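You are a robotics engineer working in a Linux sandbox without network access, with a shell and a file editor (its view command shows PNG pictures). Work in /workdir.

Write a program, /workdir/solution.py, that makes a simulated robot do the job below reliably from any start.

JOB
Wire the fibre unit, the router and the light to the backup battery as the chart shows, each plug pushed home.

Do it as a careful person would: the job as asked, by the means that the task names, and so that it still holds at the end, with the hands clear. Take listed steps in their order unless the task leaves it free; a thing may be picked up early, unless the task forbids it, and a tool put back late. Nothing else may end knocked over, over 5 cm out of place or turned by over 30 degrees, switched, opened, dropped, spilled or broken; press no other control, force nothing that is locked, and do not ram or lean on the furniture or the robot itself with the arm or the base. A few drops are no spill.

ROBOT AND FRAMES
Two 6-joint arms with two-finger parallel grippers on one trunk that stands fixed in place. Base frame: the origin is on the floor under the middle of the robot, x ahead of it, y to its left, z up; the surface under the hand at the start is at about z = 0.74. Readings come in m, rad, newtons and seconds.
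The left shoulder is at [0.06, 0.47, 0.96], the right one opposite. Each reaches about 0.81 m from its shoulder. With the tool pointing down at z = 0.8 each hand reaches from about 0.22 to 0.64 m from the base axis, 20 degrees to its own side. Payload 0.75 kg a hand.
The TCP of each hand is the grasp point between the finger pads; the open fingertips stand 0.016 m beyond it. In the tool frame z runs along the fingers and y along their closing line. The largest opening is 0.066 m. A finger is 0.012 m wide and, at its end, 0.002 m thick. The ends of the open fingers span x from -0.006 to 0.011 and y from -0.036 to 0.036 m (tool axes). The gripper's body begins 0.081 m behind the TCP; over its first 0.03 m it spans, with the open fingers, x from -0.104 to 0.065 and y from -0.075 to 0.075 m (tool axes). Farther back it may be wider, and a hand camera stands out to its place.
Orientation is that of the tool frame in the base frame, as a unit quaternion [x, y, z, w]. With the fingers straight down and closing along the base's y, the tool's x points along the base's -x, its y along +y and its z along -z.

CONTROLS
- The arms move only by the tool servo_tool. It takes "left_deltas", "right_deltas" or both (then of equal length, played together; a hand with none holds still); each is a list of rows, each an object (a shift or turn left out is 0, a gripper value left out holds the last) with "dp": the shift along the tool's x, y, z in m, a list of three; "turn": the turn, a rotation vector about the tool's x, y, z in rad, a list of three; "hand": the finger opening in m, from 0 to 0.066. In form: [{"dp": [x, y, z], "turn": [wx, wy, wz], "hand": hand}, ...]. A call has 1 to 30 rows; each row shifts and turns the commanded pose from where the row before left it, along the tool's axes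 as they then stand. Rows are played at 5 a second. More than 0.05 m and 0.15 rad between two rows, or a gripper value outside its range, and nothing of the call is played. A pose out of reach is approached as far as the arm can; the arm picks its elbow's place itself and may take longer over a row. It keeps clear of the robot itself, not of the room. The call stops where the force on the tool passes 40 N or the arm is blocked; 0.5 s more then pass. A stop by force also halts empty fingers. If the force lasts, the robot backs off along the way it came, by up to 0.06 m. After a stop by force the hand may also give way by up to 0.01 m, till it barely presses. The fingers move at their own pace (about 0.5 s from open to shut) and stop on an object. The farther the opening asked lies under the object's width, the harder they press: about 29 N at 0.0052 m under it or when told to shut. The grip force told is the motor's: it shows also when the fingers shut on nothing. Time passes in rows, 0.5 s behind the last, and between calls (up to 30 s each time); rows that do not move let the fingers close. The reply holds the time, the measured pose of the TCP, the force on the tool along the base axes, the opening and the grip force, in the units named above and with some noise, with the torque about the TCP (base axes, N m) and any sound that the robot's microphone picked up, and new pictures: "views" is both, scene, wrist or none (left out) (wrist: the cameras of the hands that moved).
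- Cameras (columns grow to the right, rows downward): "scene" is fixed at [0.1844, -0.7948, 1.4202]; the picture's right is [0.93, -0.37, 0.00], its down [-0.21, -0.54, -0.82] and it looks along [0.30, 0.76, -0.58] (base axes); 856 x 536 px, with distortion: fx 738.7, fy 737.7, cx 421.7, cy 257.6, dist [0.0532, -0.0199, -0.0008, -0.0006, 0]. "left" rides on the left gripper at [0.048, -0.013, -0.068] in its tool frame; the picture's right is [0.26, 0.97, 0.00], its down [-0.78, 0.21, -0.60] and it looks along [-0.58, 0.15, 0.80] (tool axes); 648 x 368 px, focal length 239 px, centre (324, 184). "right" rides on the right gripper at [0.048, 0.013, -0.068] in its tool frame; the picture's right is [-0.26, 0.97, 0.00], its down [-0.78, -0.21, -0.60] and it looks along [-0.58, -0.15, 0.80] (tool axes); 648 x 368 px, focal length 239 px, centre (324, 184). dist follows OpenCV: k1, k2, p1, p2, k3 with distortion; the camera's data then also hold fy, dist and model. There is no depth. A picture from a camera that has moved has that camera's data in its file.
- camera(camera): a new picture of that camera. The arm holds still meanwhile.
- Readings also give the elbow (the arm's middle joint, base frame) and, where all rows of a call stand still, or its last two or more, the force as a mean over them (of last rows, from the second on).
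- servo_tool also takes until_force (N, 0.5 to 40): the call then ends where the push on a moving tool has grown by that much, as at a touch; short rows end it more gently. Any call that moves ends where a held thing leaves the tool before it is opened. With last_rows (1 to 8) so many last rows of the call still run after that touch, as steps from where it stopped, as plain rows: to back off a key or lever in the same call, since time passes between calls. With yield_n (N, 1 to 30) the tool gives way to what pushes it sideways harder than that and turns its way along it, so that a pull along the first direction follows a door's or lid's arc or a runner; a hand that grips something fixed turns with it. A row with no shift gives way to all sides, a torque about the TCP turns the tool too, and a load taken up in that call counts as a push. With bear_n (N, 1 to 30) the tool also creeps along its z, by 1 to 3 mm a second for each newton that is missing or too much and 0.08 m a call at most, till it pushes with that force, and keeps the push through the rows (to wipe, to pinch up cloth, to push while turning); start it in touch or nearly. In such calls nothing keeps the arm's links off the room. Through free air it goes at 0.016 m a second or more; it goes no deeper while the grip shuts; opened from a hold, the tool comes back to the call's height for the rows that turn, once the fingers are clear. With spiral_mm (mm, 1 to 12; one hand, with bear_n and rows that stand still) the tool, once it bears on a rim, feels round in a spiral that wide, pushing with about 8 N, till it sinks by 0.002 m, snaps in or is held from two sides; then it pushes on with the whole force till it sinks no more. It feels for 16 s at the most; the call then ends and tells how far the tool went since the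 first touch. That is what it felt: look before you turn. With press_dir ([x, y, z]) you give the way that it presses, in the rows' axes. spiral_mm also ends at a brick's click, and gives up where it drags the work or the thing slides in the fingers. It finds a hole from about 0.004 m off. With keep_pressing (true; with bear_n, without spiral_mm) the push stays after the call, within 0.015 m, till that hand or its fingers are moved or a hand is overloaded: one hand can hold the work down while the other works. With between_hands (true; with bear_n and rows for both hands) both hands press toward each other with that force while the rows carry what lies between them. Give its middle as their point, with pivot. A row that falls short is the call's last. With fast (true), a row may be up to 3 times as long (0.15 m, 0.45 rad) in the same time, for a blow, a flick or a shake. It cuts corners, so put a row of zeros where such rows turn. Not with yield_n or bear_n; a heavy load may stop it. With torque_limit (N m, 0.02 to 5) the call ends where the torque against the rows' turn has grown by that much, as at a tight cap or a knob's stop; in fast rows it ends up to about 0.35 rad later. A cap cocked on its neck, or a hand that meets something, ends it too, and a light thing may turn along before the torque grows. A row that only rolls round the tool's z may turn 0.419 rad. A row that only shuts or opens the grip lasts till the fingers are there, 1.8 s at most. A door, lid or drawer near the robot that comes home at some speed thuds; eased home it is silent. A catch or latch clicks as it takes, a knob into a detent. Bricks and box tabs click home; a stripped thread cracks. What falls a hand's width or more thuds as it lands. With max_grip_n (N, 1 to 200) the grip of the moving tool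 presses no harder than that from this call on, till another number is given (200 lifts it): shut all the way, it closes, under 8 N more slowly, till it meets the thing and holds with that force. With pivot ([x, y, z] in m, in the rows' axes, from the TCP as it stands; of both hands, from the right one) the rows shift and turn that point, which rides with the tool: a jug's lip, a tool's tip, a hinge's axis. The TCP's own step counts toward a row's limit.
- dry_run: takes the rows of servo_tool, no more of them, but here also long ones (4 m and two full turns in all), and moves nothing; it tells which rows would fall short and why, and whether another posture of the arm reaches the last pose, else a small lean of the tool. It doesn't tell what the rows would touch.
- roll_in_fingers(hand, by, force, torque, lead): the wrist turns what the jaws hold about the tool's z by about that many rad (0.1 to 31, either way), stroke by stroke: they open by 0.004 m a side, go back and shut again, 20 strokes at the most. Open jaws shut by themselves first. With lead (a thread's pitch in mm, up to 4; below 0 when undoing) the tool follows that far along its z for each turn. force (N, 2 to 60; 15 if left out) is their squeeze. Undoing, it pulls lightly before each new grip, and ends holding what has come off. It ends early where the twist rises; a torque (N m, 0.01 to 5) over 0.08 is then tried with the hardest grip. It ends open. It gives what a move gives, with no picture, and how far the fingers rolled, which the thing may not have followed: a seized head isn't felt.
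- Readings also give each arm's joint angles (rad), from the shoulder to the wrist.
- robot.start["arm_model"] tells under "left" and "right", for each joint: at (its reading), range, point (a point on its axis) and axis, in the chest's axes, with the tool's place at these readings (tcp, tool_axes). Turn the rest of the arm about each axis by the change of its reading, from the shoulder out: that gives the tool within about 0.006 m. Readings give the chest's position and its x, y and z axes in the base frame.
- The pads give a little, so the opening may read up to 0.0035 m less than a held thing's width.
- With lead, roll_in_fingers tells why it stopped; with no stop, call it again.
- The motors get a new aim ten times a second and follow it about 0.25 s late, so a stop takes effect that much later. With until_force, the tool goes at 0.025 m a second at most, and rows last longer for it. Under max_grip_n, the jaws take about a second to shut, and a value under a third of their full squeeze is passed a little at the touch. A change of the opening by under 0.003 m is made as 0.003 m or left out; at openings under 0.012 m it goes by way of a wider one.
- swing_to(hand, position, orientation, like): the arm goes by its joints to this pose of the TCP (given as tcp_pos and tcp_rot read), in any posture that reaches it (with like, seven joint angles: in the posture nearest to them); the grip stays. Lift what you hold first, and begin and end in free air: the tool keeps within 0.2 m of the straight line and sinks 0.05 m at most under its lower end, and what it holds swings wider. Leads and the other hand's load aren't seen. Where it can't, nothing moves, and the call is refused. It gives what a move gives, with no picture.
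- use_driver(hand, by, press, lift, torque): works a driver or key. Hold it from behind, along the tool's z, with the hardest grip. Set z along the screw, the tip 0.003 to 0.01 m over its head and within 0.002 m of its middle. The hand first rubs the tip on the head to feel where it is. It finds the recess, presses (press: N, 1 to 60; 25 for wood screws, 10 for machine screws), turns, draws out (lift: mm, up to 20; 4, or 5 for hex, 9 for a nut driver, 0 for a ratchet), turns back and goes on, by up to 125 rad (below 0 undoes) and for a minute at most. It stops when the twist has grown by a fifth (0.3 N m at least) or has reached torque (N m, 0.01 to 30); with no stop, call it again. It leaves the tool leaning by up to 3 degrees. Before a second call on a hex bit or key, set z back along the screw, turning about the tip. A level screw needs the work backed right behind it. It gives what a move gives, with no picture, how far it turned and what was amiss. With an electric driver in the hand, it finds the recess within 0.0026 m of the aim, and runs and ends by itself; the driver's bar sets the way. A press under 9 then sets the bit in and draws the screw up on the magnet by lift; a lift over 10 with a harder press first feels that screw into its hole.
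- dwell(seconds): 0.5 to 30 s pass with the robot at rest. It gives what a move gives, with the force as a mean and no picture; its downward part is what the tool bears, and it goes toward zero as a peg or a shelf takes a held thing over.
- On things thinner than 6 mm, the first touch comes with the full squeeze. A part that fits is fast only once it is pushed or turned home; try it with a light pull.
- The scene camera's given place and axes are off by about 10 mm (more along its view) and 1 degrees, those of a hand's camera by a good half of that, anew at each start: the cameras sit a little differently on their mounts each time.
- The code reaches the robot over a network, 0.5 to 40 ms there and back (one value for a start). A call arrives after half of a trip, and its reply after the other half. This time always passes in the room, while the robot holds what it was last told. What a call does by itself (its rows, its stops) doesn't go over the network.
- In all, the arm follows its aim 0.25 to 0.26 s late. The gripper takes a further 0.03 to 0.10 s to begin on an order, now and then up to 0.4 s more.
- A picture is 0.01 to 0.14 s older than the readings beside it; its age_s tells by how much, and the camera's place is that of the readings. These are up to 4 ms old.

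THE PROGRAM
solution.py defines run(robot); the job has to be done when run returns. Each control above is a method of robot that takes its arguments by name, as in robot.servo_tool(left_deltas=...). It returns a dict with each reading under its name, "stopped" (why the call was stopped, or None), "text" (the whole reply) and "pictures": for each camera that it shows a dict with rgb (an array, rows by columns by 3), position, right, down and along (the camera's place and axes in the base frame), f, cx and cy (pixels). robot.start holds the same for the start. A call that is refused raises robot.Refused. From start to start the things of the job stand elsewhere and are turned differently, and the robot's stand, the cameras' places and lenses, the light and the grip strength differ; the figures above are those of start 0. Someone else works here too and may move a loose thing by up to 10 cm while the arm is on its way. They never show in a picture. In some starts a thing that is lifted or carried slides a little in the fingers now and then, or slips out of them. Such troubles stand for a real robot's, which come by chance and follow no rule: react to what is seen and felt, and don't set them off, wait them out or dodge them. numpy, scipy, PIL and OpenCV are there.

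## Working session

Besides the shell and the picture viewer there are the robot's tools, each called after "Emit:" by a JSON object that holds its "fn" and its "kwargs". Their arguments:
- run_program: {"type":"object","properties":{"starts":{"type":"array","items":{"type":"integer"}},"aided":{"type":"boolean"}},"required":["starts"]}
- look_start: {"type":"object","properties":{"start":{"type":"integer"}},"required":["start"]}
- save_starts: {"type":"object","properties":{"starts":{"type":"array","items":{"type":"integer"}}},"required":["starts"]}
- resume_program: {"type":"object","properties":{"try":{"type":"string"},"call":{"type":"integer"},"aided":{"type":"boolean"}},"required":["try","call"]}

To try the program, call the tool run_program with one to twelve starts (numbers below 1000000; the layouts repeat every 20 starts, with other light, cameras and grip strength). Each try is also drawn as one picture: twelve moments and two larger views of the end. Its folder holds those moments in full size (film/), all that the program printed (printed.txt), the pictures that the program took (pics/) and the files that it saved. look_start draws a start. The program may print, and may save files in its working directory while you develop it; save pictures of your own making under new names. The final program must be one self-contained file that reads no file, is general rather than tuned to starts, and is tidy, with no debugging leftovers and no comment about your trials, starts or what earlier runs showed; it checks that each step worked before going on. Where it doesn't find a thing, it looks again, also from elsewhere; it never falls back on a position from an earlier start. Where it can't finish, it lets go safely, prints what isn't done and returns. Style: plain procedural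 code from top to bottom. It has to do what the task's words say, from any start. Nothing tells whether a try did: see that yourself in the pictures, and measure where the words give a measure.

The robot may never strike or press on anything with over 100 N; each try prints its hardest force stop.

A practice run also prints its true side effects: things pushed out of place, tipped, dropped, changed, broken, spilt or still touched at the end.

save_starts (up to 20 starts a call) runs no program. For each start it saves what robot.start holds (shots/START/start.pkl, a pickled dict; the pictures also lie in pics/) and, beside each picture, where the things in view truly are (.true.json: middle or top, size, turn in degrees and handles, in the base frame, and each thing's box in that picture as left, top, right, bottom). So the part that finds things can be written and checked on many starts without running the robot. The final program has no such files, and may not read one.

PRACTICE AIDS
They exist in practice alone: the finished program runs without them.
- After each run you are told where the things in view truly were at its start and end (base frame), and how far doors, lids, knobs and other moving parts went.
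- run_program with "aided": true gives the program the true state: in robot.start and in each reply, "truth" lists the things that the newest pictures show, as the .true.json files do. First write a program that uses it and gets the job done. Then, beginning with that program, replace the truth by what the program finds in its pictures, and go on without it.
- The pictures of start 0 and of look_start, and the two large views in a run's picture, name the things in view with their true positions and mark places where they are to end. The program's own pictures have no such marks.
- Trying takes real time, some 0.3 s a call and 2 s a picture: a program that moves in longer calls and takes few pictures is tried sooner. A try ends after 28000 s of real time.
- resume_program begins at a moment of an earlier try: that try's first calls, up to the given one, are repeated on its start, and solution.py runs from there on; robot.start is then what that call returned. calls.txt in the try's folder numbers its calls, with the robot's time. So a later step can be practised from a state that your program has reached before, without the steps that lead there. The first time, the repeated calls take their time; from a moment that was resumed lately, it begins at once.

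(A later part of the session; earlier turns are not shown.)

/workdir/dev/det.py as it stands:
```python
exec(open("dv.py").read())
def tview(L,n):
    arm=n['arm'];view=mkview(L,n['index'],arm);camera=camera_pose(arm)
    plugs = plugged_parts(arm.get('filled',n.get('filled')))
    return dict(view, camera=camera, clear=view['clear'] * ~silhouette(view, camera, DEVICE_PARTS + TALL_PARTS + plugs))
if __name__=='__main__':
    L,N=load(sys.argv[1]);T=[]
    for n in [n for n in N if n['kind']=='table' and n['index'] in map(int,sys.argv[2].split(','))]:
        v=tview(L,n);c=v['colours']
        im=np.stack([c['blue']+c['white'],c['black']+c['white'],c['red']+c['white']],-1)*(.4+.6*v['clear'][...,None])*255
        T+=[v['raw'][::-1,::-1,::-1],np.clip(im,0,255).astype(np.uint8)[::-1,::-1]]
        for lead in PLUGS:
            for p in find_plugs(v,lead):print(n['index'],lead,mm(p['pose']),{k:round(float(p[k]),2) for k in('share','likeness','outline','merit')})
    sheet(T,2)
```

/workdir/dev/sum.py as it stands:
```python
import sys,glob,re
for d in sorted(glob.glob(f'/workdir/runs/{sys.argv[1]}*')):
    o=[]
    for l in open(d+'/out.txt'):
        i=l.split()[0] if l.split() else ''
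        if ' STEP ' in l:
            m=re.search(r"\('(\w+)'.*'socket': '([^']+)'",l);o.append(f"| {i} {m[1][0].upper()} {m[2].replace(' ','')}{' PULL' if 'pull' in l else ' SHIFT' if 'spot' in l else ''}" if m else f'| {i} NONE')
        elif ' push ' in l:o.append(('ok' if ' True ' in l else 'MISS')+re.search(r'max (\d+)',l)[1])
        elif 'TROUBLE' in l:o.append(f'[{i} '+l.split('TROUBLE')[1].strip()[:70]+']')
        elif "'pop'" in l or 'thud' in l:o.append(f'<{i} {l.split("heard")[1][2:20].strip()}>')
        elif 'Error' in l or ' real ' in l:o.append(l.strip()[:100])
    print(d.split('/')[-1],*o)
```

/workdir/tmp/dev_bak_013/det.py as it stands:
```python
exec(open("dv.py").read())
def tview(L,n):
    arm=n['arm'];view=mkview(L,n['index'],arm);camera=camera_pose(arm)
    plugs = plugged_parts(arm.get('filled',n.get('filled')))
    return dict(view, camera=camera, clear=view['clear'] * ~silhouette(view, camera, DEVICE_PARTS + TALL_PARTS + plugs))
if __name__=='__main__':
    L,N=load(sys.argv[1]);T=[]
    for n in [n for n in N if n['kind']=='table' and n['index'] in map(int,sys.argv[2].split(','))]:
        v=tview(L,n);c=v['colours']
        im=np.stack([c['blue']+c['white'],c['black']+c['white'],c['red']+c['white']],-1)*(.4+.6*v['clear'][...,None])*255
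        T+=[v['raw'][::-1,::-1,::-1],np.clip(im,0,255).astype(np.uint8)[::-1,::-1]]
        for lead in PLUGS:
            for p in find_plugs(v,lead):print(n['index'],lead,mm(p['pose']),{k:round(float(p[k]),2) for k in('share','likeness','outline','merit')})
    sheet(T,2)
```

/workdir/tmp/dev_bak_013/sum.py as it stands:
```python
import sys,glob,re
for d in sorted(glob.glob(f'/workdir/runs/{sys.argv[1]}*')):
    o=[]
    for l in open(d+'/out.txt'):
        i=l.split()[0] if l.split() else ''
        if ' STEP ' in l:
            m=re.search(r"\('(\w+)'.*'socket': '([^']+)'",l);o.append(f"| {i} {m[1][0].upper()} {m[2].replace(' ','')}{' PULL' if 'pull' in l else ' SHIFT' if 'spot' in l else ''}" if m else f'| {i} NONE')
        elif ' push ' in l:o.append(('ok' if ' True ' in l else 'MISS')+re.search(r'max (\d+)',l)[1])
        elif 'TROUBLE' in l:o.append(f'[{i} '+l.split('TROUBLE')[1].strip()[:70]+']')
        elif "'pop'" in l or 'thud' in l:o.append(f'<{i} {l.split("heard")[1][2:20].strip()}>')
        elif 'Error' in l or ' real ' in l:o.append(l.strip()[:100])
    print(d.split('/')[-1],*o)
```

```bash
cd /workdir && cp -r dev tmp/dev_bak_014 && python3 dev/sum.py 014
```

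```text
014_start50 | 43 L fibre9V SHIFT | 76 R battery5V MISS32 ok31 | 139 L routerdata ok31 | 191 L router12V ok28 | 241 R battery12V ok28 | 290 L fibredata ok23 | 343 R battery9V ok21 | 394 L fibre9V ok26 | 443 R light5V ok23 505 real 769 cpu 74
014_start51 | 43 L router12V SHIFT | 76 R light5V ok25 | 126 R battery5V ok23 | 176 L routerdata ok36 | 231 L battery12V ok34 | 283 L router12V ok33 | 333 L fibredata ok28 | 385 R battery9V ok26 | 435 L fibre9V ok30 497 real 783 cpu 82
014_start52 | 43 L router12V SHIFT | 76 L fibredata ok28 | 127 L routerdata ok31 | 180 L router12V ok29 | 229 R battery12V ok37 | 280 L fibre9V ok31 | 332 R battery9V ok27 | 381 R light5V ok29 | 431 R battery5V ok26 492 real 775 cpu 80
014_start53 | 43 L router12V SHIFT | 76 L fibredata ok25 | 128 L routerdata ok30 | 179 R router12V SHIFT | 212 R battery12V SHIFT | 245 L router12V [254 pick_up something lies in the way beside the black plug] | 271 R light5V ok28 | 320 R battery5V ok28 | 371 L fibre9V ok25 | 419 R battery9V SHIFT | 452 R battery9V SHIFT | 485 R router12V PULL | 509 R battery12V ok33 | 559 L router12V PULL | 583 L router12V ok29 | 634 R battery9V ok35 699 real 1106 cpu 143
014_start54 | 43 L router12V SHIFT | 76 L fibredata ok21 | 129 L routerdata ok19 | 179 R router12V ok35 | 228 R battery12V ok33 | 279 R battery9V ok29 | 328 R light5V ok22 | 380 R battery5V ok25 | 429 L fibre9V ok25 492 real 742 cpu 74
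014_start55 | 43 L router12V SHIFT | 76 L fibredata ok29 | 128 L routerdata ok24 | 179 L router12V ok25 | 229 R battery12V ok30 | 279 L fibre9V ok23 | 328 R battery5V MISS35 ok29 | 394 R battery9V ok28 | 445 R light5V ok22 507 real 803 cpu 89
014_start56 | 43 L fibredata ok27 | 94 R battery5V ok25 | 144 L routerdata ok29 | 196 R router12V ok28 | 246 R battery12V ok32 | 298 R battery9V ok31 | 350 L fibre9V ok19 | 400 R light5V ok23 462 real 711 cpu 75
014_start57 | 43 L routerdata ok32 | 96 L router12V ok26 | 146 L fibredata ok31 | 199 R battery12V ok25 | 251 R battery9V ok20 | 301 L fibre9V ok27 | 350 R light5V ok27 | 401 R battery5V ok29 462 real 674 cpu 61
014_start58 | 43 R light5V MISS36 ok36 | 112 R battery5V ok29 | 161 L fibredata ok26 | 211 L routerdata ok27 | 262 L router12V ok38 | 315 R battery12V ok36 | 365 R battery9V ok35 | 416 L fibre9V ok21 477 real 736 cpu 78
014_start59 | 43 R battery5V ok29 | 92 R battery12V SHIFT | 125 L fibredata ok33 | 178 L routerdata ok32 | 231 L router12V ok30 | 281 R battery12V ok32 | 331 R battery9V ok32 | 382 R light5V ok29 | 432 L fibre9V ok22 494 real 754 cpu 75
```

Emit:
{"fn": "run_program", "kwargs": {"starts": [40,41,42,43,44,45,46,47,48,49], "aided": true}}

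```text
start 40: the program ran to its end; ended at 1560 s after 894 calls; force stops 1, the hardest at 40 N; side effects: none; picture: runs/015_start40/film.png
truly, at the start (base frame, m): blue lead middle [0.396, 0.12, 0.743]; blue plug middle [0.381, 0.257, 0.746], turned 6.0 degrees; blue plug middle [0.411, -0.016, 0.746], turned -174.0 degrees; black lead middle [0.436, -0.028, 0.743]; black plug middle [0.468, 0.114, 0.746], turned -12.0 degrees; black plug middle [0.405, -0.171, 0.746], turned 168.0 degrees; red lead middle [0.337, 0.008, 0.742]; red plug middle [0.289, 0.26, 0.746], turned 11.0 degrees; red plug middle [0.384, -0.243, 0.746], turned -169.0 degrees; white lead middle [0.44, -0.108, 0.744]; white plug middle [0.439, 0.037, 0.747], turned 6.0 degrees; white plug middle [0.427, -0.253, 0.746], turned 173.0 degrees
truly, at the end (base frame, m): blue lead middle [0.417, 0.145, 0.77]; blue plug middle [0.492, 0.197, 0.776], turned -90.0 degrees; black lead middle [0.4, -0.034, 0.753]; black plug middle [0.413, -0.048, 0.749], turned 91.0 degrees; red lead middle [0.406, 0.061, 0.756]; red plug middle [0.491, 0.253, 0.776], turned -89.0 degrees; white lead middle [0.414, -0.247, 0.767]; white plug middle [0.49, -0.3, 0.776], turned -90.0 degrees
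stopped in row 6 (right hand): the force on the tool changed by as much as was asked; the commanded pose now lies on the row's line, as far along as the tool got
the black plug is not home in battery 12 V
the black plug is no longer where it was seen
the fingers did not close on the black plug
the black plug is no longer where it was seen
the fingers did not close on the black cable
the fingers did not close on the black plug
Not wired: battery 12 V

start 41: the program ran to its end; ended at 706 s after 474 calls; force stops 0; side effects: none; picture: runs/015_start41/film.png
truly, at the start (base frame, m): blue lead middle [0.471, 0.06, 0.743]; blue plug middle [0.468, 0.197, 0.746], turned 2.0 degrees; blue plug middle [0.466, -0.078, 0.746], turned 176.0 degrees; black lead middle [0.44, -0.104, 0.743]; black plug middle [0.453, 0.041, 0.746], turned -4.0 degrees; black plug middle [0.424, -0.249, 0.746], turned 174.0 degrees; red lead middle [0.389, 0.066, 0.742]; red plug middle [0.429, 0.319, 0.746], turned -9.0 degrees; red plug middle [0.348, -0.186, 0.746], turned 171.0 degrees; white lead middle [0.465, -0.295, 0.743]; white plug middle [0.494, -0.152, 0.746], turned -11.0 degrees; white plug middle [0.437, -0.437, 0.746], turned 169.0 degrees
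truly, at the end (base frame, m): blue lead middle [0.468, 0.143, 0.769]; blue plug middle [0.542, 0.198, 0.776], turned -91.0 degrees; blue plug middle [0.542, 0.099, 0.777], turned -88.0 degrees; black lead middle [0.463, -0.023, 0.768]; black plug middle [0.54, 0.032, 0.776], turned -91.0 degrees; black plug middle [0.54, -0.074, 0.776], turned -91.0 degrees; red lead middle [0.455, 0.06, 0.755]; red plug middle [0.54, 0.253, 0.776], turned -89.0 degrees; red plug middle [0.541, -0.13, 0.776], turned -91.0 degrees; white lead middle [0.464, -0.246, 0.765]; white plug middle [0.541, -0.3, 0.776], turned -90.0 degrees
All eight plugs are home.

start 42: the program ran to its end; ended at 815 s after 531 calls; force stops 0; side effects: none; picture: runs/015_start42/film.png
truly, at the start (base frame, m): blue lead middle [0.456, 0.088, 0.743]; blue plug middle [0.469, 0.225, 0.746], turned -6.0 degrees; blue plug middle [0.453, -0.049, 0.75], turned -177.0 degrees; black lead middle [0.445, -0.085, 0.743]; black plug middle [0.473, 0.058, 0.746], turned -11.0 degrees; black plug middle [0.418, -0.228, 0.746], turned 169.0 degrees; red lead middle [0.408, 0.109, 0.743]; red plug middle [0.376, 0.362, 0.746], turned 8.0 degrees; red plug middle [0.44, -0.145, 0.747], turned -172.0 degrees; white lead middle [0.398, -0.313, 0.743]; white plug middle [0.335, -0.181, 0.746], turned 25.0 degrees; white plug middle [0.46, -0.444, 0.746], turned -155.0 degrees
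truly, at the end (base frame, m): blue lead middle [0.418, 0.144, 0.769]; blue plug middle [0.492, 0.197, 0.776], turned -90.0 degrees; blue plug middle [0.492, 0.099, 0.776], turned -90.0 degrees; black lead middle [0.413, -0.024, 0.768]; black plug middle [0.491, 0.031, 0.776], turned -91.0 degrees; black plug middle [0.491, -0.074, 0.776], turned -91.0 degrees; red lead middle [0.405, 0.061, 0.755]; red plug middle [0.491, 0.253, 0.776], turned -89.0 degrees; red plug middle [0.491, -0.13, 0.776], turned -91.0 degrees; white lead middle [0.414, -0.247, 0.766]
All eight plugs are home.

start 43: the program ran to its end; ended at 722 s after 464 calls; force stops 0; side effects: none; picture: runs/015_start43/film.png
truly, at the start (base frame, m): blue lead middle [0.312, 0.119, 0.744]; blue plug middle [0.351, 0.25, 0.746], turned -17.0 degrees; blue plug middle [0.265, -0.011, 0.747], turned 156.0 degrees; black lead middle [0.449, 0.135, 0.743]; black plug middle [0.465, 0.28, 0.746], turned -6.0 degrees; black plug middle [0.433, -0.01, 0.746], turned 174.0 degrees; red lead middle [0.287, 0.081, 0.742]; red plug middle [0.305, -0.174, 0.746], turned -177.0 degrees; white lead middle [0.35, -0.173, 0.743]; white plug middle [0.324, -0.03, 0.746], turned 10.0 degrees; white plug middle [0.375, -0.316, 0.746], turned -170.0 degrees
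truly, at the end (base frame, m): blue lead middle [0.418, 0.194, 0.769]; blue plug middle [0.492, 0.247, 0.776], turned -90.0 degrees; blue plug middle [0.492, 0.149, 0.776], turned -89.0 degrees; black lead middle [0.413, 0.024, 0.768]; black plug middle [0.491, 0.081, 0.776], turned -90.0 degrees; black plug middle [0.491, -0.024, 0.776], turned -89.0 degrees; red lead middle [0.405, 0.111, 0.755]; red plug middle [0.49, 0.303, 0.776], turned -89.0 degrees; red plug middle [0.49, -0.08, 0.777], turned -90.0 degrees; white lead middle [0.414, -0.197, 0.767]; white plug middle [0.49, -0.136, 0.776], turned -89.0 degrees
All eight plugs are home.

start 44: the program ran to its end; ended at 744 s after 516 calls; force stops 2, the hardest at 40 N; side effects: none; picture: runs/015_start44/film.png
truly, at the start (base frame, m): blue lead middle [0.446, 0.051, 0.743]; blue plug middle [0.424, 0.186, 0.746], turned 9.0 degrees; blue plug middle [0.469, -0.085, 0.746], turned -171.0 degrees; black lead middle [0.365, -0.123, 0.743]; black plug middle [0.346, 0.021, 0.746], turned 8.0 degrees; black plug middle [0.385, -0.268, 0.746], turned -172.0 degrees; red lead middle [0.294, -0.106, 0.742]; red plug middle [0.311, 0.15, 0.746], turned -4.0 degrees; red plug middle [0.277, -0.361, 0.746], turned 176.0 degrees; white lead middle [0.426, -0.257, 0.743]; white plug middle [0.407, -0.112, 0.746], turned 8.0 degrees; white plug middle [0.446, -0.401, 0.746], turned -172.0 degrees
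truly, at the end (base frame, m): blue lead middle [0.418, 0.144, 0.768]; blue plug middle [0.492, 0.197, 0.776], turned -91.0 degrees; blue plug middle [0.492, 0.099, 0.776], turned -89.0 degrees; black lead middle [0.413, -0.026, 0.769]; black plug middle [0.49, 0.031, 0.776], turned -90.0 degrees; black plug middle [0.49, -0.074, 0.777], turned -89.0 degrees; red lead middle [0.407, 0.06, 0.755]; red plug middle [0.491, 0.253, 0.776], turned -90.0 degrees; red plug middle [0.49, -0.131, 0.777], turned -88.0 degrees; white lead middle [0.414, -0.247, 0.766]; white plug middle [0.49, -0.186, 0.776], turned -90.0 degrees; white plug middle [0.49, -0.3, 0.776], turned -90.0 degrees
All eight plugs are home.

start 45: the program ran to its end; ended at 780 s after 496 calls; force stops 0; side effects: none; picture: runs/015_start45/film.png
truly, at the start (base frame, m): blue lead middle [0.494, 0.114, 0.743]; blue plug middle [0.508, 0.25, 0.746], turned -6.0 degrees; blue plug middle [0.48, -0.023, 0.746], turned 174.0 degrees; black lead middle [0.446, 0.026, 0.743]; black plug middle [0.449, 0.171, 0.746], turned -1.0 degrees; black plug middle [0.444, -0.12, 0.75], turned 178.0 degrees; red lead middle [0.415, -0.003, 0.742]; red plug middle [0.352, 0.245, 0.746], turned 14.0 degrees; red plug middle [0.478, -0.25, 0.746], turned -166.0 degrees; white lead middle [0.394, -0.072, 0.743]; white plug middle [0.383, 0.073, 0.746], turned 4.0 degrees; white plug middle [0.405, -0.217, 0.746], turned -176.0 degrees
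truly, at the end (base frame, m): blue lead middle [0.468, 0.194, 0.769]; blue plug middle [0.542, 0.247, 0.776], turned -90.0 degrees; blue plug middle [0.542, 0.149, 0.776], turned -90.0 degrees; black lead middle [0.462, 0.025, 0.77]; black plug middle [0.54, 0.081, 0.777], turned -89.0 degrees; black plug middle [0.539, -0.024, 0.777], turned -92.0 degrees; red lead middle [0.456, 0.11, 0.756]; red plug middle [0.54, 0.303, 0.777], turned -89.0 degrees; red plug middle [0.54, -0.08, 0.776], turned -90.0 degrees; white lead middle [0.464, -0.197, 0.767]; white plug middle [0.54, -0.25, 0.776], turned -89.0 degrees
All eight plugs are home.

start 46: the program ran to its end; ended at 717 s after 467 calls; force stops 0; side effects: none; picture: runs/015_start46/film.png
truly, at the start (base frame, m): blue lead middle [0.516, 0.107, 0.743]; blue plug middle [0.511, 0.244, 0.746], turned 2.0 degrees; blue plug middle [0.52, -0.031, 0.746], turned -178.0 degrees; black lead middle [0.432, -0.045, 0.743]; black plug middle [0.406, 0.099, 0.746], turned 10.0 degrees; black plug middle [0.459, -0.188, 0.746], turned -169.0 degrees; red lead middle [0.411, 0.182, 0.742]; red plug middle [0.445, 0.435, 0.746], turned -8.0 degrees; red plug middle [0.377, -0.072, 0.746], turned 173.0 degrees; white lead middle [0.407, -0.1, 0.745]; white plug middle [0.337, 0.026, 0.747], turned 37.0 degrees; white plug middle [0.449, -0.238, 0.746], turned -169.0 degrees
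truly, at the end (base frame, m): blue lead middle [0.468, 0.196, 0.769]; blue plug middle [0.542, 0.248, 0.776], turned -92.0 degrees; blue plug middle [0.542, 0.149, 0.776], turned -90.0 degrees; black lead middle [0.463, 0.025, 0.768]; black plug middle [0.541, 0.081, 0.776], turned -90.0 degrees; black plug middle [0.54, -0.024, 0.776], turned -90.0 degrees; red lead middle [0.455, 0.112, 0.756]; red plug middle [0.541, 0.303, 0.776], turned -89.0 degrees; red plug middle [0.54, -0.08, 0.777], turned -91.0 degrees; white lead middle [0.463, -0.196, 0.769]; white plug middle [0.54, -0.136, 0.776], turned -90.0 degrees; white plug middle [0.54, -0.25, 0.776], turned -91.0 degrees
All eight plugs are home.

start 47: the program ran to its end; ended at 1035 s after 623 calls; force stops 0; side effects: none; picture: runs/015_start47/film.png
truly, at the start (base frame, m): blue lead middle [0.387, 0.197, 0.743]; blue plug middle [0.362, 0.333, 0.746], turned 10.0 degrees; blue plug middle [0.417, 0.064, 0.746], turned -167.0 degrees; black lead middle [0.401, 0.011, 0.743]; black plug middle [0.405, 0.156, 0.747], turned -8.0 degrees; black plug middle [0.406, -0.135, 0.746], turned -179.0 degrees; red lead middle [0.342, -0.073, 0.743]; red plug middle [0.34, 0.183, 0.746], turned -6.0 degrees; red plug middle [0.364, -0.327, 0.746], turned -177.0 degrees; white lead middle [0.348, -0.073, 0.744]; white plug middle [0.366, 0.071, 0.746], turned -9.0 degrees; white plug middle [0.354, -0.216, 0.75], turned -170.0 degrees; wiring chart middle [0.729, -0.218, 0.873], turned -96.0 degrees
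truly, at the end (base frame, m): blue lead middle [0.418, 0.194, 0.768]; blue plug middle [0.492, 0.247, 0.776], turned -91.0 degrees; blue plug middle [0.492, 0.149, 0.776], turned -89.0 degrees; black lead middle [0.413, 0.023, 0.77]; black plug middle [0.49, 0.081, 0.777], turned -89.0 degrees; black plug middle [0.49, -0.024, 0.776], turned -89.0 degrees; red lead middle [0.406, 0.107, 0.754]; red plug middle [0.49, 0.303, 0.776], turned -89.0 degrees; red plug middle [0.49, -0.08, 0.776], turned -89.0 degrees; white lead middle [0.417, -0.174, 0.762]; white plug middle [0.49, -0.135, 0.776], turned -94.0 degrees; white plug middle [0.49, -0.249, 0.776], turned -94.0 degrees
the fingers did not close on the red cable
the fingers did not close on the red cable
the fingers did not close on the red cable
All eight plugs are home.

start 48: the program ran to its end; ended at 842 s after 546 calls; force stops 0; side effects: none; picture: runs/015_start48/film.png
truly, at the start (base frame, m): blue lead middle [0.446, 0.12, 0.743]; blue plug middle [0.438, 0.257, 0.746], turned 4.0 degrees; blue plug middle [0.455, -0.017, 0.746], turned -176.0 degrees; black lead middle [0.403, -0.023, 0.743]; black plug middle [0.387, 0.122, 0.746], turned 6.0 degrees; black plug middle [0.419, -0.168, 0.746], turned -174.0 degrees; red lead middle [0.333, -0.024, 0.743]; red plug middle [0.29, 0.229, 0.746], turned 10.0 degrees; red plug middle [0.38, -0.275, 0.747], turned -165.0 degrees; white lead middle [0.384, -0.209, 0.743]; white plug middle [0.427, -0.07, 0.747], turned -21.0 degrees; white plug middle [0.354, -0.351, 0.746], turned 171.0 degrees
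truly, at the end (base frame, m): blue lead middle [0.418, 0.194, 0.769]; blue plug middle [0.492, 0.247, 0.776], turned -90.0 degrees; blue plug middle [0.492, 0.149, 0.776], turned -90.0 degrees; black lead middle [0.413, 0.024, 0.767]; black plug middle [0.491, 0.081, 0.776], turned -90.0 degrees; black plug middle [0.491, -0.024, 0.776], turned -90.0 degrees; red lead middle [0.404, 0.11, 0.754]; red plug middle [0.49, 0.302, 0.776], turned -88.0 degrees; red plug middle [0.491, -0.08, 0.776], turned -91.0 degrees; white lead middle [0.414, -0.194, 0.768]; white plug middle [0.49, -0.136, 0.777], turned -91.0 degrees; white plug middle [0.49, -0.25, 0.776], turned -89.0 degrees
All eight plugs are home.

start 49: the program ran to its end; ended at 762 s after 492 calls; force stops 0; side effects: none; picture: runs/015_start49/film.png
truly, at the start (base frame, m): blue lead middle [0.474, 0.076, 0.743]; blue plug middle [0.474, 0.213, 0.746], turned 0.0 degrees; blue plug middle [0.474, -0.062, 0.746], turned 180.0 degrees; black lead middle [0.358, -0.121, 0.743]; black plug middle [0.346, 0.024, 0.746], turned 5.0 degrees; black plug middle [0.37, -0.267, 0.746], turned -176.0 degrees; red lead middle [0.317, 0.002, 0.742]; red plug middle [0.351, 0.255, 0.746], turned -8.0 degrees; red plug middle [0.283, -0.252, 0.746], turned 172.0 degrees; white lead middle [0.339, -0.232, 0.743]; white plug middle [0.331, -0.087, 0.746], turned 4.0 degrees; white plug middle [0.338, -0.378, 0.746], turned 176.0 degrees
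truly, at the end (base frame, m): blue lead middle [0.418, 0.193, 0.768]; blue plug middle [0.492, 0.247, 0.776], turned -90.0 degrees; blue plug middle [0.492, 0.149, 0.776], turned -89.0 degrees; black lead middle [0.413, 0.025, 0.766]; black plug middle [0.491, 0.081, 0.776], turned -90.0 degrees; black plug middle [0.491, -0.024, 0.776], turned -90.0 degrees; red lead middle [0.406, 0.111, 0.754]; red plug middle [0.491, 0.303, 0.776], turned -90.0 degrees; red plug middle [0.491, -0.08, 0.776], turned -91.0 degrees; white lead middle [0.414, -0.197, 0.764]; white plug middle [0.49, -0.136, 0.776], turned -89.0 degrees; white plug middle [0.49, -0.25, 0.775], turned -89.0 degrees
All eight plugs are home.
```

```bash
cd /workdir && python3 dev/sum.py 015 | cut -c1-1100; grep -n "" runs/015_start40/out.txt | grep -E "STEP|shape|push|TROUBLE|>|seat|closed|SURVEY" | cut -d: -f2- | cut -c1-210 | sed -n 1,75p
```

```text
015_start40 | 43 R battery12V SHIFT | 76 R light5V SHIFT | 109 R router12V PULL | 159 L fibredata ok30 | 239 L routerdata ok32 | 318 R router12V ok34 | 396 R battery12V PULL [403 pull_cable stopped in row 6 (right hand): the force on the tool change] | 446 R battery12V PULL | 470 R battery5V PULL | 494 R battery12V MISS35 [534 see_home the black plug is not home in battery 12 V] | 551 R battery5V ok32 | 600 R light5V ok24 | 650 L fibre9V ok25 | 700 R battery9V SHIFT | 733 R battery9V ok33 | 785 R battery12V [790 pick_up the black plug is no longer where it was seen] | 807 R battery12V [817 close_on the fingers did not close on the black plug] | 834 R battery12V [841 pick_up the black plug is no longer where it was seen] | 858 R battery12V PULL [864 pull_cable the fingers did not close on the black cable] | 881 R battery12V [891 close_on the fingers did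 not close on the black plug] 894 real 1468 cpu 173
015_start41 | 43 L fibredata ok35 | 97 L routerdata ok38 | 154 R router12V ok33 | 205 R battery12V ok32 | 256 R battery5V ok36 | 310 R battery9V ok32 | 362 L fibre9V ok32 | 412 R light5V ok24 474 real 710 cpu 73
015_start42 | 43 R battery9V SHIFT | 76 L router12V SHIFT | 109 L fibredata ok30 | 162 L routerdata ok23 | 215 R router12V ok31 | 265 R battery12V ok29 | 317 R battery9V ok32 | 370 R battery5V ok23 | 420 R light5V ok26 | 469 L fibre9V ok23 531 real 801 cpu 77
015_start43 | 43 L router12V ok32 | 94 L routerdata ok32 | 148 R battery12V ok28 | 199 R battery5V ok28 | 249 L fibredata ok24 | 300 L fibre9V ok28 | 349 R battery9V ok26 | 400 R light5V ok22 464 real 730 cpu 70
015_start44 | 43 R battery5V ok25 | 93 L fibredata ok27 | 145 L routerdata MISS38 MISS36 ok30 | 250 R router12V ok25 | 301 R battery12V ok25 | 351 L fibre9V ok32 | 404 R battery9V ok38 | 456 R light5V ok26 516 real 720 cpu 60
015_start45 | 43 L router12V SHIFT | 76 L fibredata ok26 | 127 L routerdata ok31 | 179 L router12V ok32 | 230 R battery12V ok38 | 281 R battery9V ok26 | 332 L fibre9V ok28 | 383 R light5V ok22 | 434 R battery5V ok30 496 real 779 cpu 89
015_start46 | 43 L fibredata ok35 | 96 L routerdata ok32 | 148 R battery12V ok26 | 197 R battery5V ok28 | 248 L fibre9V ok28 | 302 L router12V ok31 | 352 R battery9V ok36 | 406 R light5V ok22 467 real 752 cpu 83
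015_start47 | 43 L router12V SHIFT | 76 R battery5V ok34 | 128 L router12V SHIFT | 161 L fibredata ok31 | 214 L routerdata ok23 | 267 L battery12V ok25 | 318 L router12V ok35 | 369 L fibre9V ok21 | 418 R light5V ok25 | 468 R battery9V PULL [474 pull_cable the fingers did not close on the red cable] | 491 R battery9V PULL [497 pull_cable the fingers did not close on the red cable] | 514 R battery9V PULL [520 pull_cable the fingers did not close on the red cable] | 537 R battery9V PULL | 561 R battery9V ok24 623 real 1043 cpu 116
015_start48 | 43 L router12V SHIFT | 76 R battery9V SHIFT | 109 R light5V ok23 | 159 R battery5V MISS33 ok36 | 229 L fibredata ok29 | 282 L routerdata ok28 | 333 L battery12V ok25 | 384 L router12V ok29 | 435 R battery9V ok27 | 485 L fibre9V ok22 546 real 856 cpu 91
015_start49 | 43 L fibredata SHIFT | 76 L fibredata ok22 | 127 L routerdata ok28 | 179 R battery12V ok29 | 229 R battery9V ok28 | 279 L router12V ok33 | 330 L fibre9V ok31 | 382 R light5V ok25 | 431 R battery5V ok28 492 real 760 cpu 74
43 SURVEY t 79.0 black -103 -145 -103 m0.78 | black -32 166 76 m0.77 | blue -126 306 97 m0.93 | blue -92 6 -84 m0.88 | red -117 -218 -79 m0.92 | red -219 311 100 m0.90 | white -66 86 95 m0.89 | white -78 -231 -
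43  shape white [] [False, False] [1.5 0.3]
43 STEP ('right', {'action': 'shift', 'plug': '-103.3 -144.6 8.3 -102.9 0.0 0.0', 'spot': '-170.0 -156.0 6.5 -40.1 0.0 0.0', 'trouble': 1.51, 'socket': 'battery 12 V', 'total': 3.38, 'tilt': 0.1, 'roll': 0.0, '
53  closed 0.0119 off 1.2 -0.5 0.2 -0.1 -0.1 -0.1 [1.2 1.8 8.7]
76 SURVEY t 145.3 black -187 -191 -77 m0.84 | black -34 63 52 m0.68 | blue -126 306 97 m0.94 | blue -91 9 -84 m0.90 | red -117 -219 -79 m0.93 | red -219 311 100 m0.91 | white -74 89 105 m0.87 | white -78 -230 -
76  shape white ['black'] [False, False] [1.5 0.3]
76 STEP ('right', {'action': 'shift', 'plug': '-77.6 -230.4 5.0 -95.2 0.0 0.0', 'spot': '-90.0 -441.6 6.5 -80.2 0.0 0.0', 'trouble': 1.52, 'socket': 'light 5 V', 'total': 3.46, 'tilt': 0.1, 'roll': 0.0, 'cost':
86  closed 0.0157 off 1.6 -0.8 -0.0 0.1 0.1 0.3 [-1.5  0.2  8. ]
109 SURVEY t 219.0 black -218 -236 -138 m0.80 | black -21 -7 71 m0.80 | blue -126 306 97 m0.93 | blue -95 5 -87 m0.87 | red -219 311 100 m0.90 | red -117 -219 -78 m0.90 | white -90 -444 -80 m0.93 | white -101 -
109  shape black ['red', 'white'] [False, False] [1.5 0.5]
109 STEP ('right', {'action': 'pull', 'plug': '-53.5 -107.9 6.5 62.1 0.0 0.0', 'spot': '-168.7 -141.5 6.5 62.1 0.0 0.0', 'trouble': 1.5, 'socket': 'router 12 V', 'total': 3.4, 'tilt': 0.1, 'roll': 0.0, 'cost': 
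133 SURVEY t 277.9 black -93 -79 46 m0.76 | blue -126 306 97 m0.94 | blue -95 4 -87 m0.89 | red -214 292 99 m0.90 | red -199 -240 -73 m0.90 | white -89 -443 -68 m0.93 | white -213 -149 109 m0.92
159 SURVEY t 331.3 black -93 -79 47 m0.84 | blue -126 307 96 m0.96 | blue -94 5 -86 m0.90 | red -214 292 99 m0.91 | red -199 -241 -73 m0.90 | white -89 -443 -68 m0.93 | white -213 -149 107 m0.92
159  shape black ['white'] [False, False] [0.2 4.5]
159 STEP ('left', {'action': 'insert', 'plug': '-125.7 307.1 5.9 96.3 0.0 0.0', 'trouble': 0.0, 'socket': 'fibre data', 'total': 3.17, 'tilt': 0.47, 'roll': 0.0, 'seat_roll': 0.0, 'cost': 0.0}) cpu 64
169  closed 0.015 off 0.9 -0.9 -0.7 0.1 -0.1 -0.1 [ 3.5 -4.8  7.1]
192    > servo_tool {'heard': 'snap'}
194  push blue True 0:-12.6 4:-9.8 4:-7.8 4:-6.5 4:-6.0 8:-4.8 8:-4.7 12:-3.2 12:-2.8 16:-1.6 16:-0.8 20:0.6* 8:1.0 0:0.9 max 30 yz [(-0.2, -0.1), (-0.6, 0.1), (0.0, -0.1)]
198  seat fibre data 0.5 234.6 36.2 0.2 0.6 -1.5 s0.89
213 SURVEY t 410.8 black -93 -79 46 m0.78 | blue -120 23 -83 m0.92 | red -214 292 98 m0.90 | red -199 -240 -74 m0.90 | white -213 -149 109 m0.93 | white -89 -443 -68 m0.93
239 SURVEY t 463.8 black -93 -79 47 m0.82 | blue -120 23 -83 m0.92 | red -199 -241 -73 m0.91 | red -214 292 98 m0.90 | white -213 -149 109 m0.93 | white -89 -443 -68 m0.93
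239  shape black ['white', 'blue'] [False, False] [0.2 4.5]
239 STEP ('left', {'action': 'insert', 'plug': '-119.6 22.6 4.8 -83.4 0.0 0.0', 'trouble': 0.0, 'socket': 'router data', 'total': 3.18, 'tilt': 0.47, 'roll': 0.0, 'seat_roll': 0.0, 'cost': 0.0}) cpu 77
249  closed 0.015 off -1.6 1.0 -0.6 0.2 -0.0 -0.1 [-6.2  8.3  4. ]
271    > servo_tool {'heard': 'snap'}
273  push blue True 0:-10.3 0:-9.8 4:-8.3 4:-7.4 8:-5.4 8:-4.6 12:-4.1 16:-2.7 16:-2.3 20:-0.3 20:1.2* 8:1.3 0:1.1 max 32 yz [(0.4, -0.0), (-0.0, -0.4), (0.5, -0.6)]
277  seat router data 0.1 136.6 36.2 -0.9 1.3 -0.3 s0.88
292 SURVEY t 540.9 black -93 -79 46 m0.79 | red -214 292 99 m0.90 | red -199 -240 -73 m0.89 | white -213 -149 109 m0.96 | white -89 -443 -68 m0.94
318 SURVEY t 593.9 black -93 -79 47 m0.84 | red -214 292 98 m0.91 | red -199 -241 -73 m0.90 | white -213 -149 109 m0.96 | white -89 -443 -68 m0.94
318  shape black ['white', 'blue'] [False, False] [0.2 4.5]
318 STEP ('right', {'action': 'insert', 'plug': '-93.0 -78.9 4.6 46.8 0.0 0.0', 'trouble': 1.45, 'socket': 'router 12 V', 'total': 3.14, 'tilt': 0.37, 'roll': 0.0, 'seat_roll': 0.4, 'cost': 0.62}) cpu 89
328  closed 0.0119 off 3.4 -1.7 1.2 -0.1 -0.5 -0.2 [-1.9 -2.4  4. ]
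349    > servo_tool {'heard': 'snap'}
351  push black True 0:-10.3 4:-9.2 4:-9.2 8:-6.3 8:-5.1 8:-4.5 10:-4.2 12:-3.7 14:-1.7 14:0.3* 8:0.2 0:0.3 max 34 yz [(0.5, -1.5), (1.2, -1.5), (0.9, -1.7)]
355  seat router 12 V 0.4 68.7 35.6 1.2 1.6 23.3 s0.73
370 SURVEY t 672.6 red -206 -242 -80 m0.90 | red -214 292 99 m0.90 | white -161 64 92 m0.94 | white -141 -254 -87 m0.83
396 SURVEY t 725.3 red -214 292 99 m0.91 | red -206 -244 -79 m0.91 | white -161 64 92 m0.94 | white -142 -249 -87 m0.84
396  shape black ['white'] [False, False] [1.5 4.5]
396 STEP ('right', {'action': 'pull', 'plug': '-218.3 6.1 6.5 22.7 0.0 0.0', 'spot': '-108.0 -41.2 6.5 22.7 0.0 0.0', 'trouble': 1.76, 'socket': 'battery 12 V', 'total': 3.04, 'tilt': 0.1, 'roll': 0.0, 'cost': 
403    > servo_tool {'stopped': "stopped in row 6 (right hand): the force on the tool changed by as much as was asked; the commanded pose now lies on the row's line, as f
403 TROUBLE pull_cable stopped in row 6 (right hand): the force on the tool changed by as much as was asked; the commanded pose now lies on the row's line, as far along as the tool got
420 SURVEY t 774.0 red -212 286 92 m0.91 | red -207 -253 -85 m0.90 | white -157 68 96 m0.93 | white -142 -249 -89 m0.92
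446 SURVEY t 826.9 red -212 286 93 m0.91 | red -207 -253 -85 m0.90 | white -157 68 96 m0.93 | white -142 -249 -89 m0.92
446  shape black ['white'] [False, False] [1.5 4.5]
446 STEP ('right', {'action': 'pull', 'plug': '-215.9 0.3 6.5 19.0 0.0 0.0', 'spot': '-108.8 -53.8 6.5 19.0 0.0 0.0', 'trouble': 1.63, 'socket': 'battery 12 V', 'total': 4.32, 'tilt': 0.1, 'roll': 0.0, 'cost': 
470 SURVEY t 877.8 black -241 -95 -157 m0.61 | red -210 273 93 m0.90 | red -211 -258 -107 m0.90 | white -144 57 109 m0.90 | white -144 -246 -111 m0.88
470  shape black ['white'] [False, False] [1.5 1.5]
470 STEP ('right', {'action': 'pull', 'plug': '-114.4 -125.7 6.5 -111.9 0.0 0.0', 'spot': '-159.1 -237.0 6.5 -111.9 0.0 0.0', 'trouble': 1.5, 'socket': 'battery 5 V', 'total': 3.09, 'tilt': 0.1, 'roll': 0.0, 'c
494 SURVEY t 941.5 black -234 -86 176 m0.73 | red -211 -258 -107 m0.90 | red -210 273 94 m0.90 | white -143 -365 -85 m0.82 | white -158 -46 97 m0.81
494 STEP ('right', {'action': 'insert', 'plug': '-233.6 -85.8 6.5 175.7 0.0 0.0', 'trouble': 2.01, 'socket': 'battery 12 V', 'total': 2.07, 'tilt': 0.47, 'roll': 0.0, 'seat_roll': 0.0, 'cost': 0.01}) cpu 134
505  closed 0.0119 off 1.1 -0.8 1.1 0.0 -0.2 0.1 [3.  2.1 5.1]
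526    > servo_tool {'stopped': 'stopped in row 1 (right hand): the force on the tool passed its limit at 40 N (the readings are from after the stop); the commanded pose 
527  push black False 0:-13.0 4:-13.1 8:-12.8 12:-12.5 14:-12.4 16:-11.0 16:-8.1 16:8.8 16:8.7 0:8.7 max 35 yz [(0.7, -1.0), (2.1, -0.5), (-5.8, 8.6)]
532  seat battery 12 V -3.6 -35.7 36.0 0.8 0.2 -3.3 s0.26
534  seat battery 12 V -4.1 -36.4 36.3 -0.0 -0.5 0.9 s0.24
534 TROUBLE see_home the black plug is not home in battery 12 V
551 SURVEY t 1030.9 black -68 -4 17 m0.72 | red -209 274 93 m0.91 | red -211 -259 -108 m0.90 | white -30 -37 63 m0.85 | white -150 -339 -106 m0.78
551 STEP ('right', {'action': 'insert', 'plug': '-29.7 -37.2 5.5 63.2 0.0 0.0', 'trouble': 0.21, 'socket': 'battery 5 V', 'total': 0.21, 'tilt': 0.37, 'roll': -0.15, 'seat_roll': 0.0, 'cost': 0.53}) cpu 141
561  closed 0.0161 off -0.7 -0.4 3.0 -0.2 -0.1 -8.3 [-6.9 -5.1  3.8]
579    > servo_tool {'heard': 'snap'}
581  push white True 0:-8.9 0:-8.5 4:-7.5 8:-7.1 12:-5.1 12:-2.7 12:-0.6* 8:-0.6 0:-1.0 max 32 yz [(0.1, -0.3), (0.3, -1.1), (0.1, -1.4)]
585  seat battery 5 V -0.3 -148.1 36.4 -0.8 0.1 -0.3 s0.99
600 SURVEY t 1104.0 black -69 -4 18 m0.70 | red -210 273 93 m0.91 | red -211 -259 -108 m0.90 | white -162 -370 -95 m0.82
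600 STEP ('right', {'action': 'insert', 'plug': '-161.8 -369.7 6.5 -94.7 0.0 0.0', 'trouble': 0.04, 'socket': 'light 5 V', 'total': 0.04, 'tilt': 0.37, 'roll': 0.0, 'seat_roll': 0.0, 'cost': 0.09}) cpu 147
610  closed 0.0157 off 1.3 -0.1 0.0 -0.2 0.4 0.1 [1.1 2.7 7.9]
629    > servo_tool {'heard': 'snap'}
631  push white True 0:-10.2 4:-8.0 4:-7.3 8:-5.9 8:-5.4 12:-4.5 16:-2.1 16:0.1* 8:0.3 0:0.2 max 24 yz [(-1.6, -0.3), (0.3, -0.1), (-0.1, 0.1)]
635  seat light 5 V -0.2 -261.9 36.2 0.2 0.1 0.3 s1.00
650 SURVEY t 1175.0 black -68 -4 17 m0.67 | red -210 273 93 m0.91 | red -212 -259 -109 m0.90
650 STEP ('left', {'action': 'insert', 'plug': '-209.8 273.0 5.5 93.5 0.0 0.0', 'trouble': 0.01, 'socket': 'fibre 9 V', 'total': 0.01, 'tilt': 0.47, 'roll': 0.0, 'seat_roll': 0.0, 'cost': 0.01}) cpu 151
660  closed 0.0119 off -1.6 1.2 -0.1 0.4 -0.2 -0.0 [ 0.3 -4.7  8.9]
679    > servo_tool {'heard': 'snap'}
681  push red True 0:-8.2 0:-6.7 0:-6.4 4:-5.3 4:-4.6 8:-3.3 8:-1.3 8:0.6* 8:1.2 0:0.9 max 25 yz [(-0.0, -0.6), (-0.2, -0.9), (-0.0, -1.0)]
685  seat fibre 9 V 0.1 290.7 36.2 0.2 -0.4 -0.5 s0.94
700 SURVEY t 1245.9 black -69 -4 18 m0.70 | red -203 -146 -93 m0.90
```

```bash
cd /workdir/dev && python3 mos.py 015_start40:43,76,109,133,318,370,420,470,494,551,785,834
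```

```text
(no output)
```

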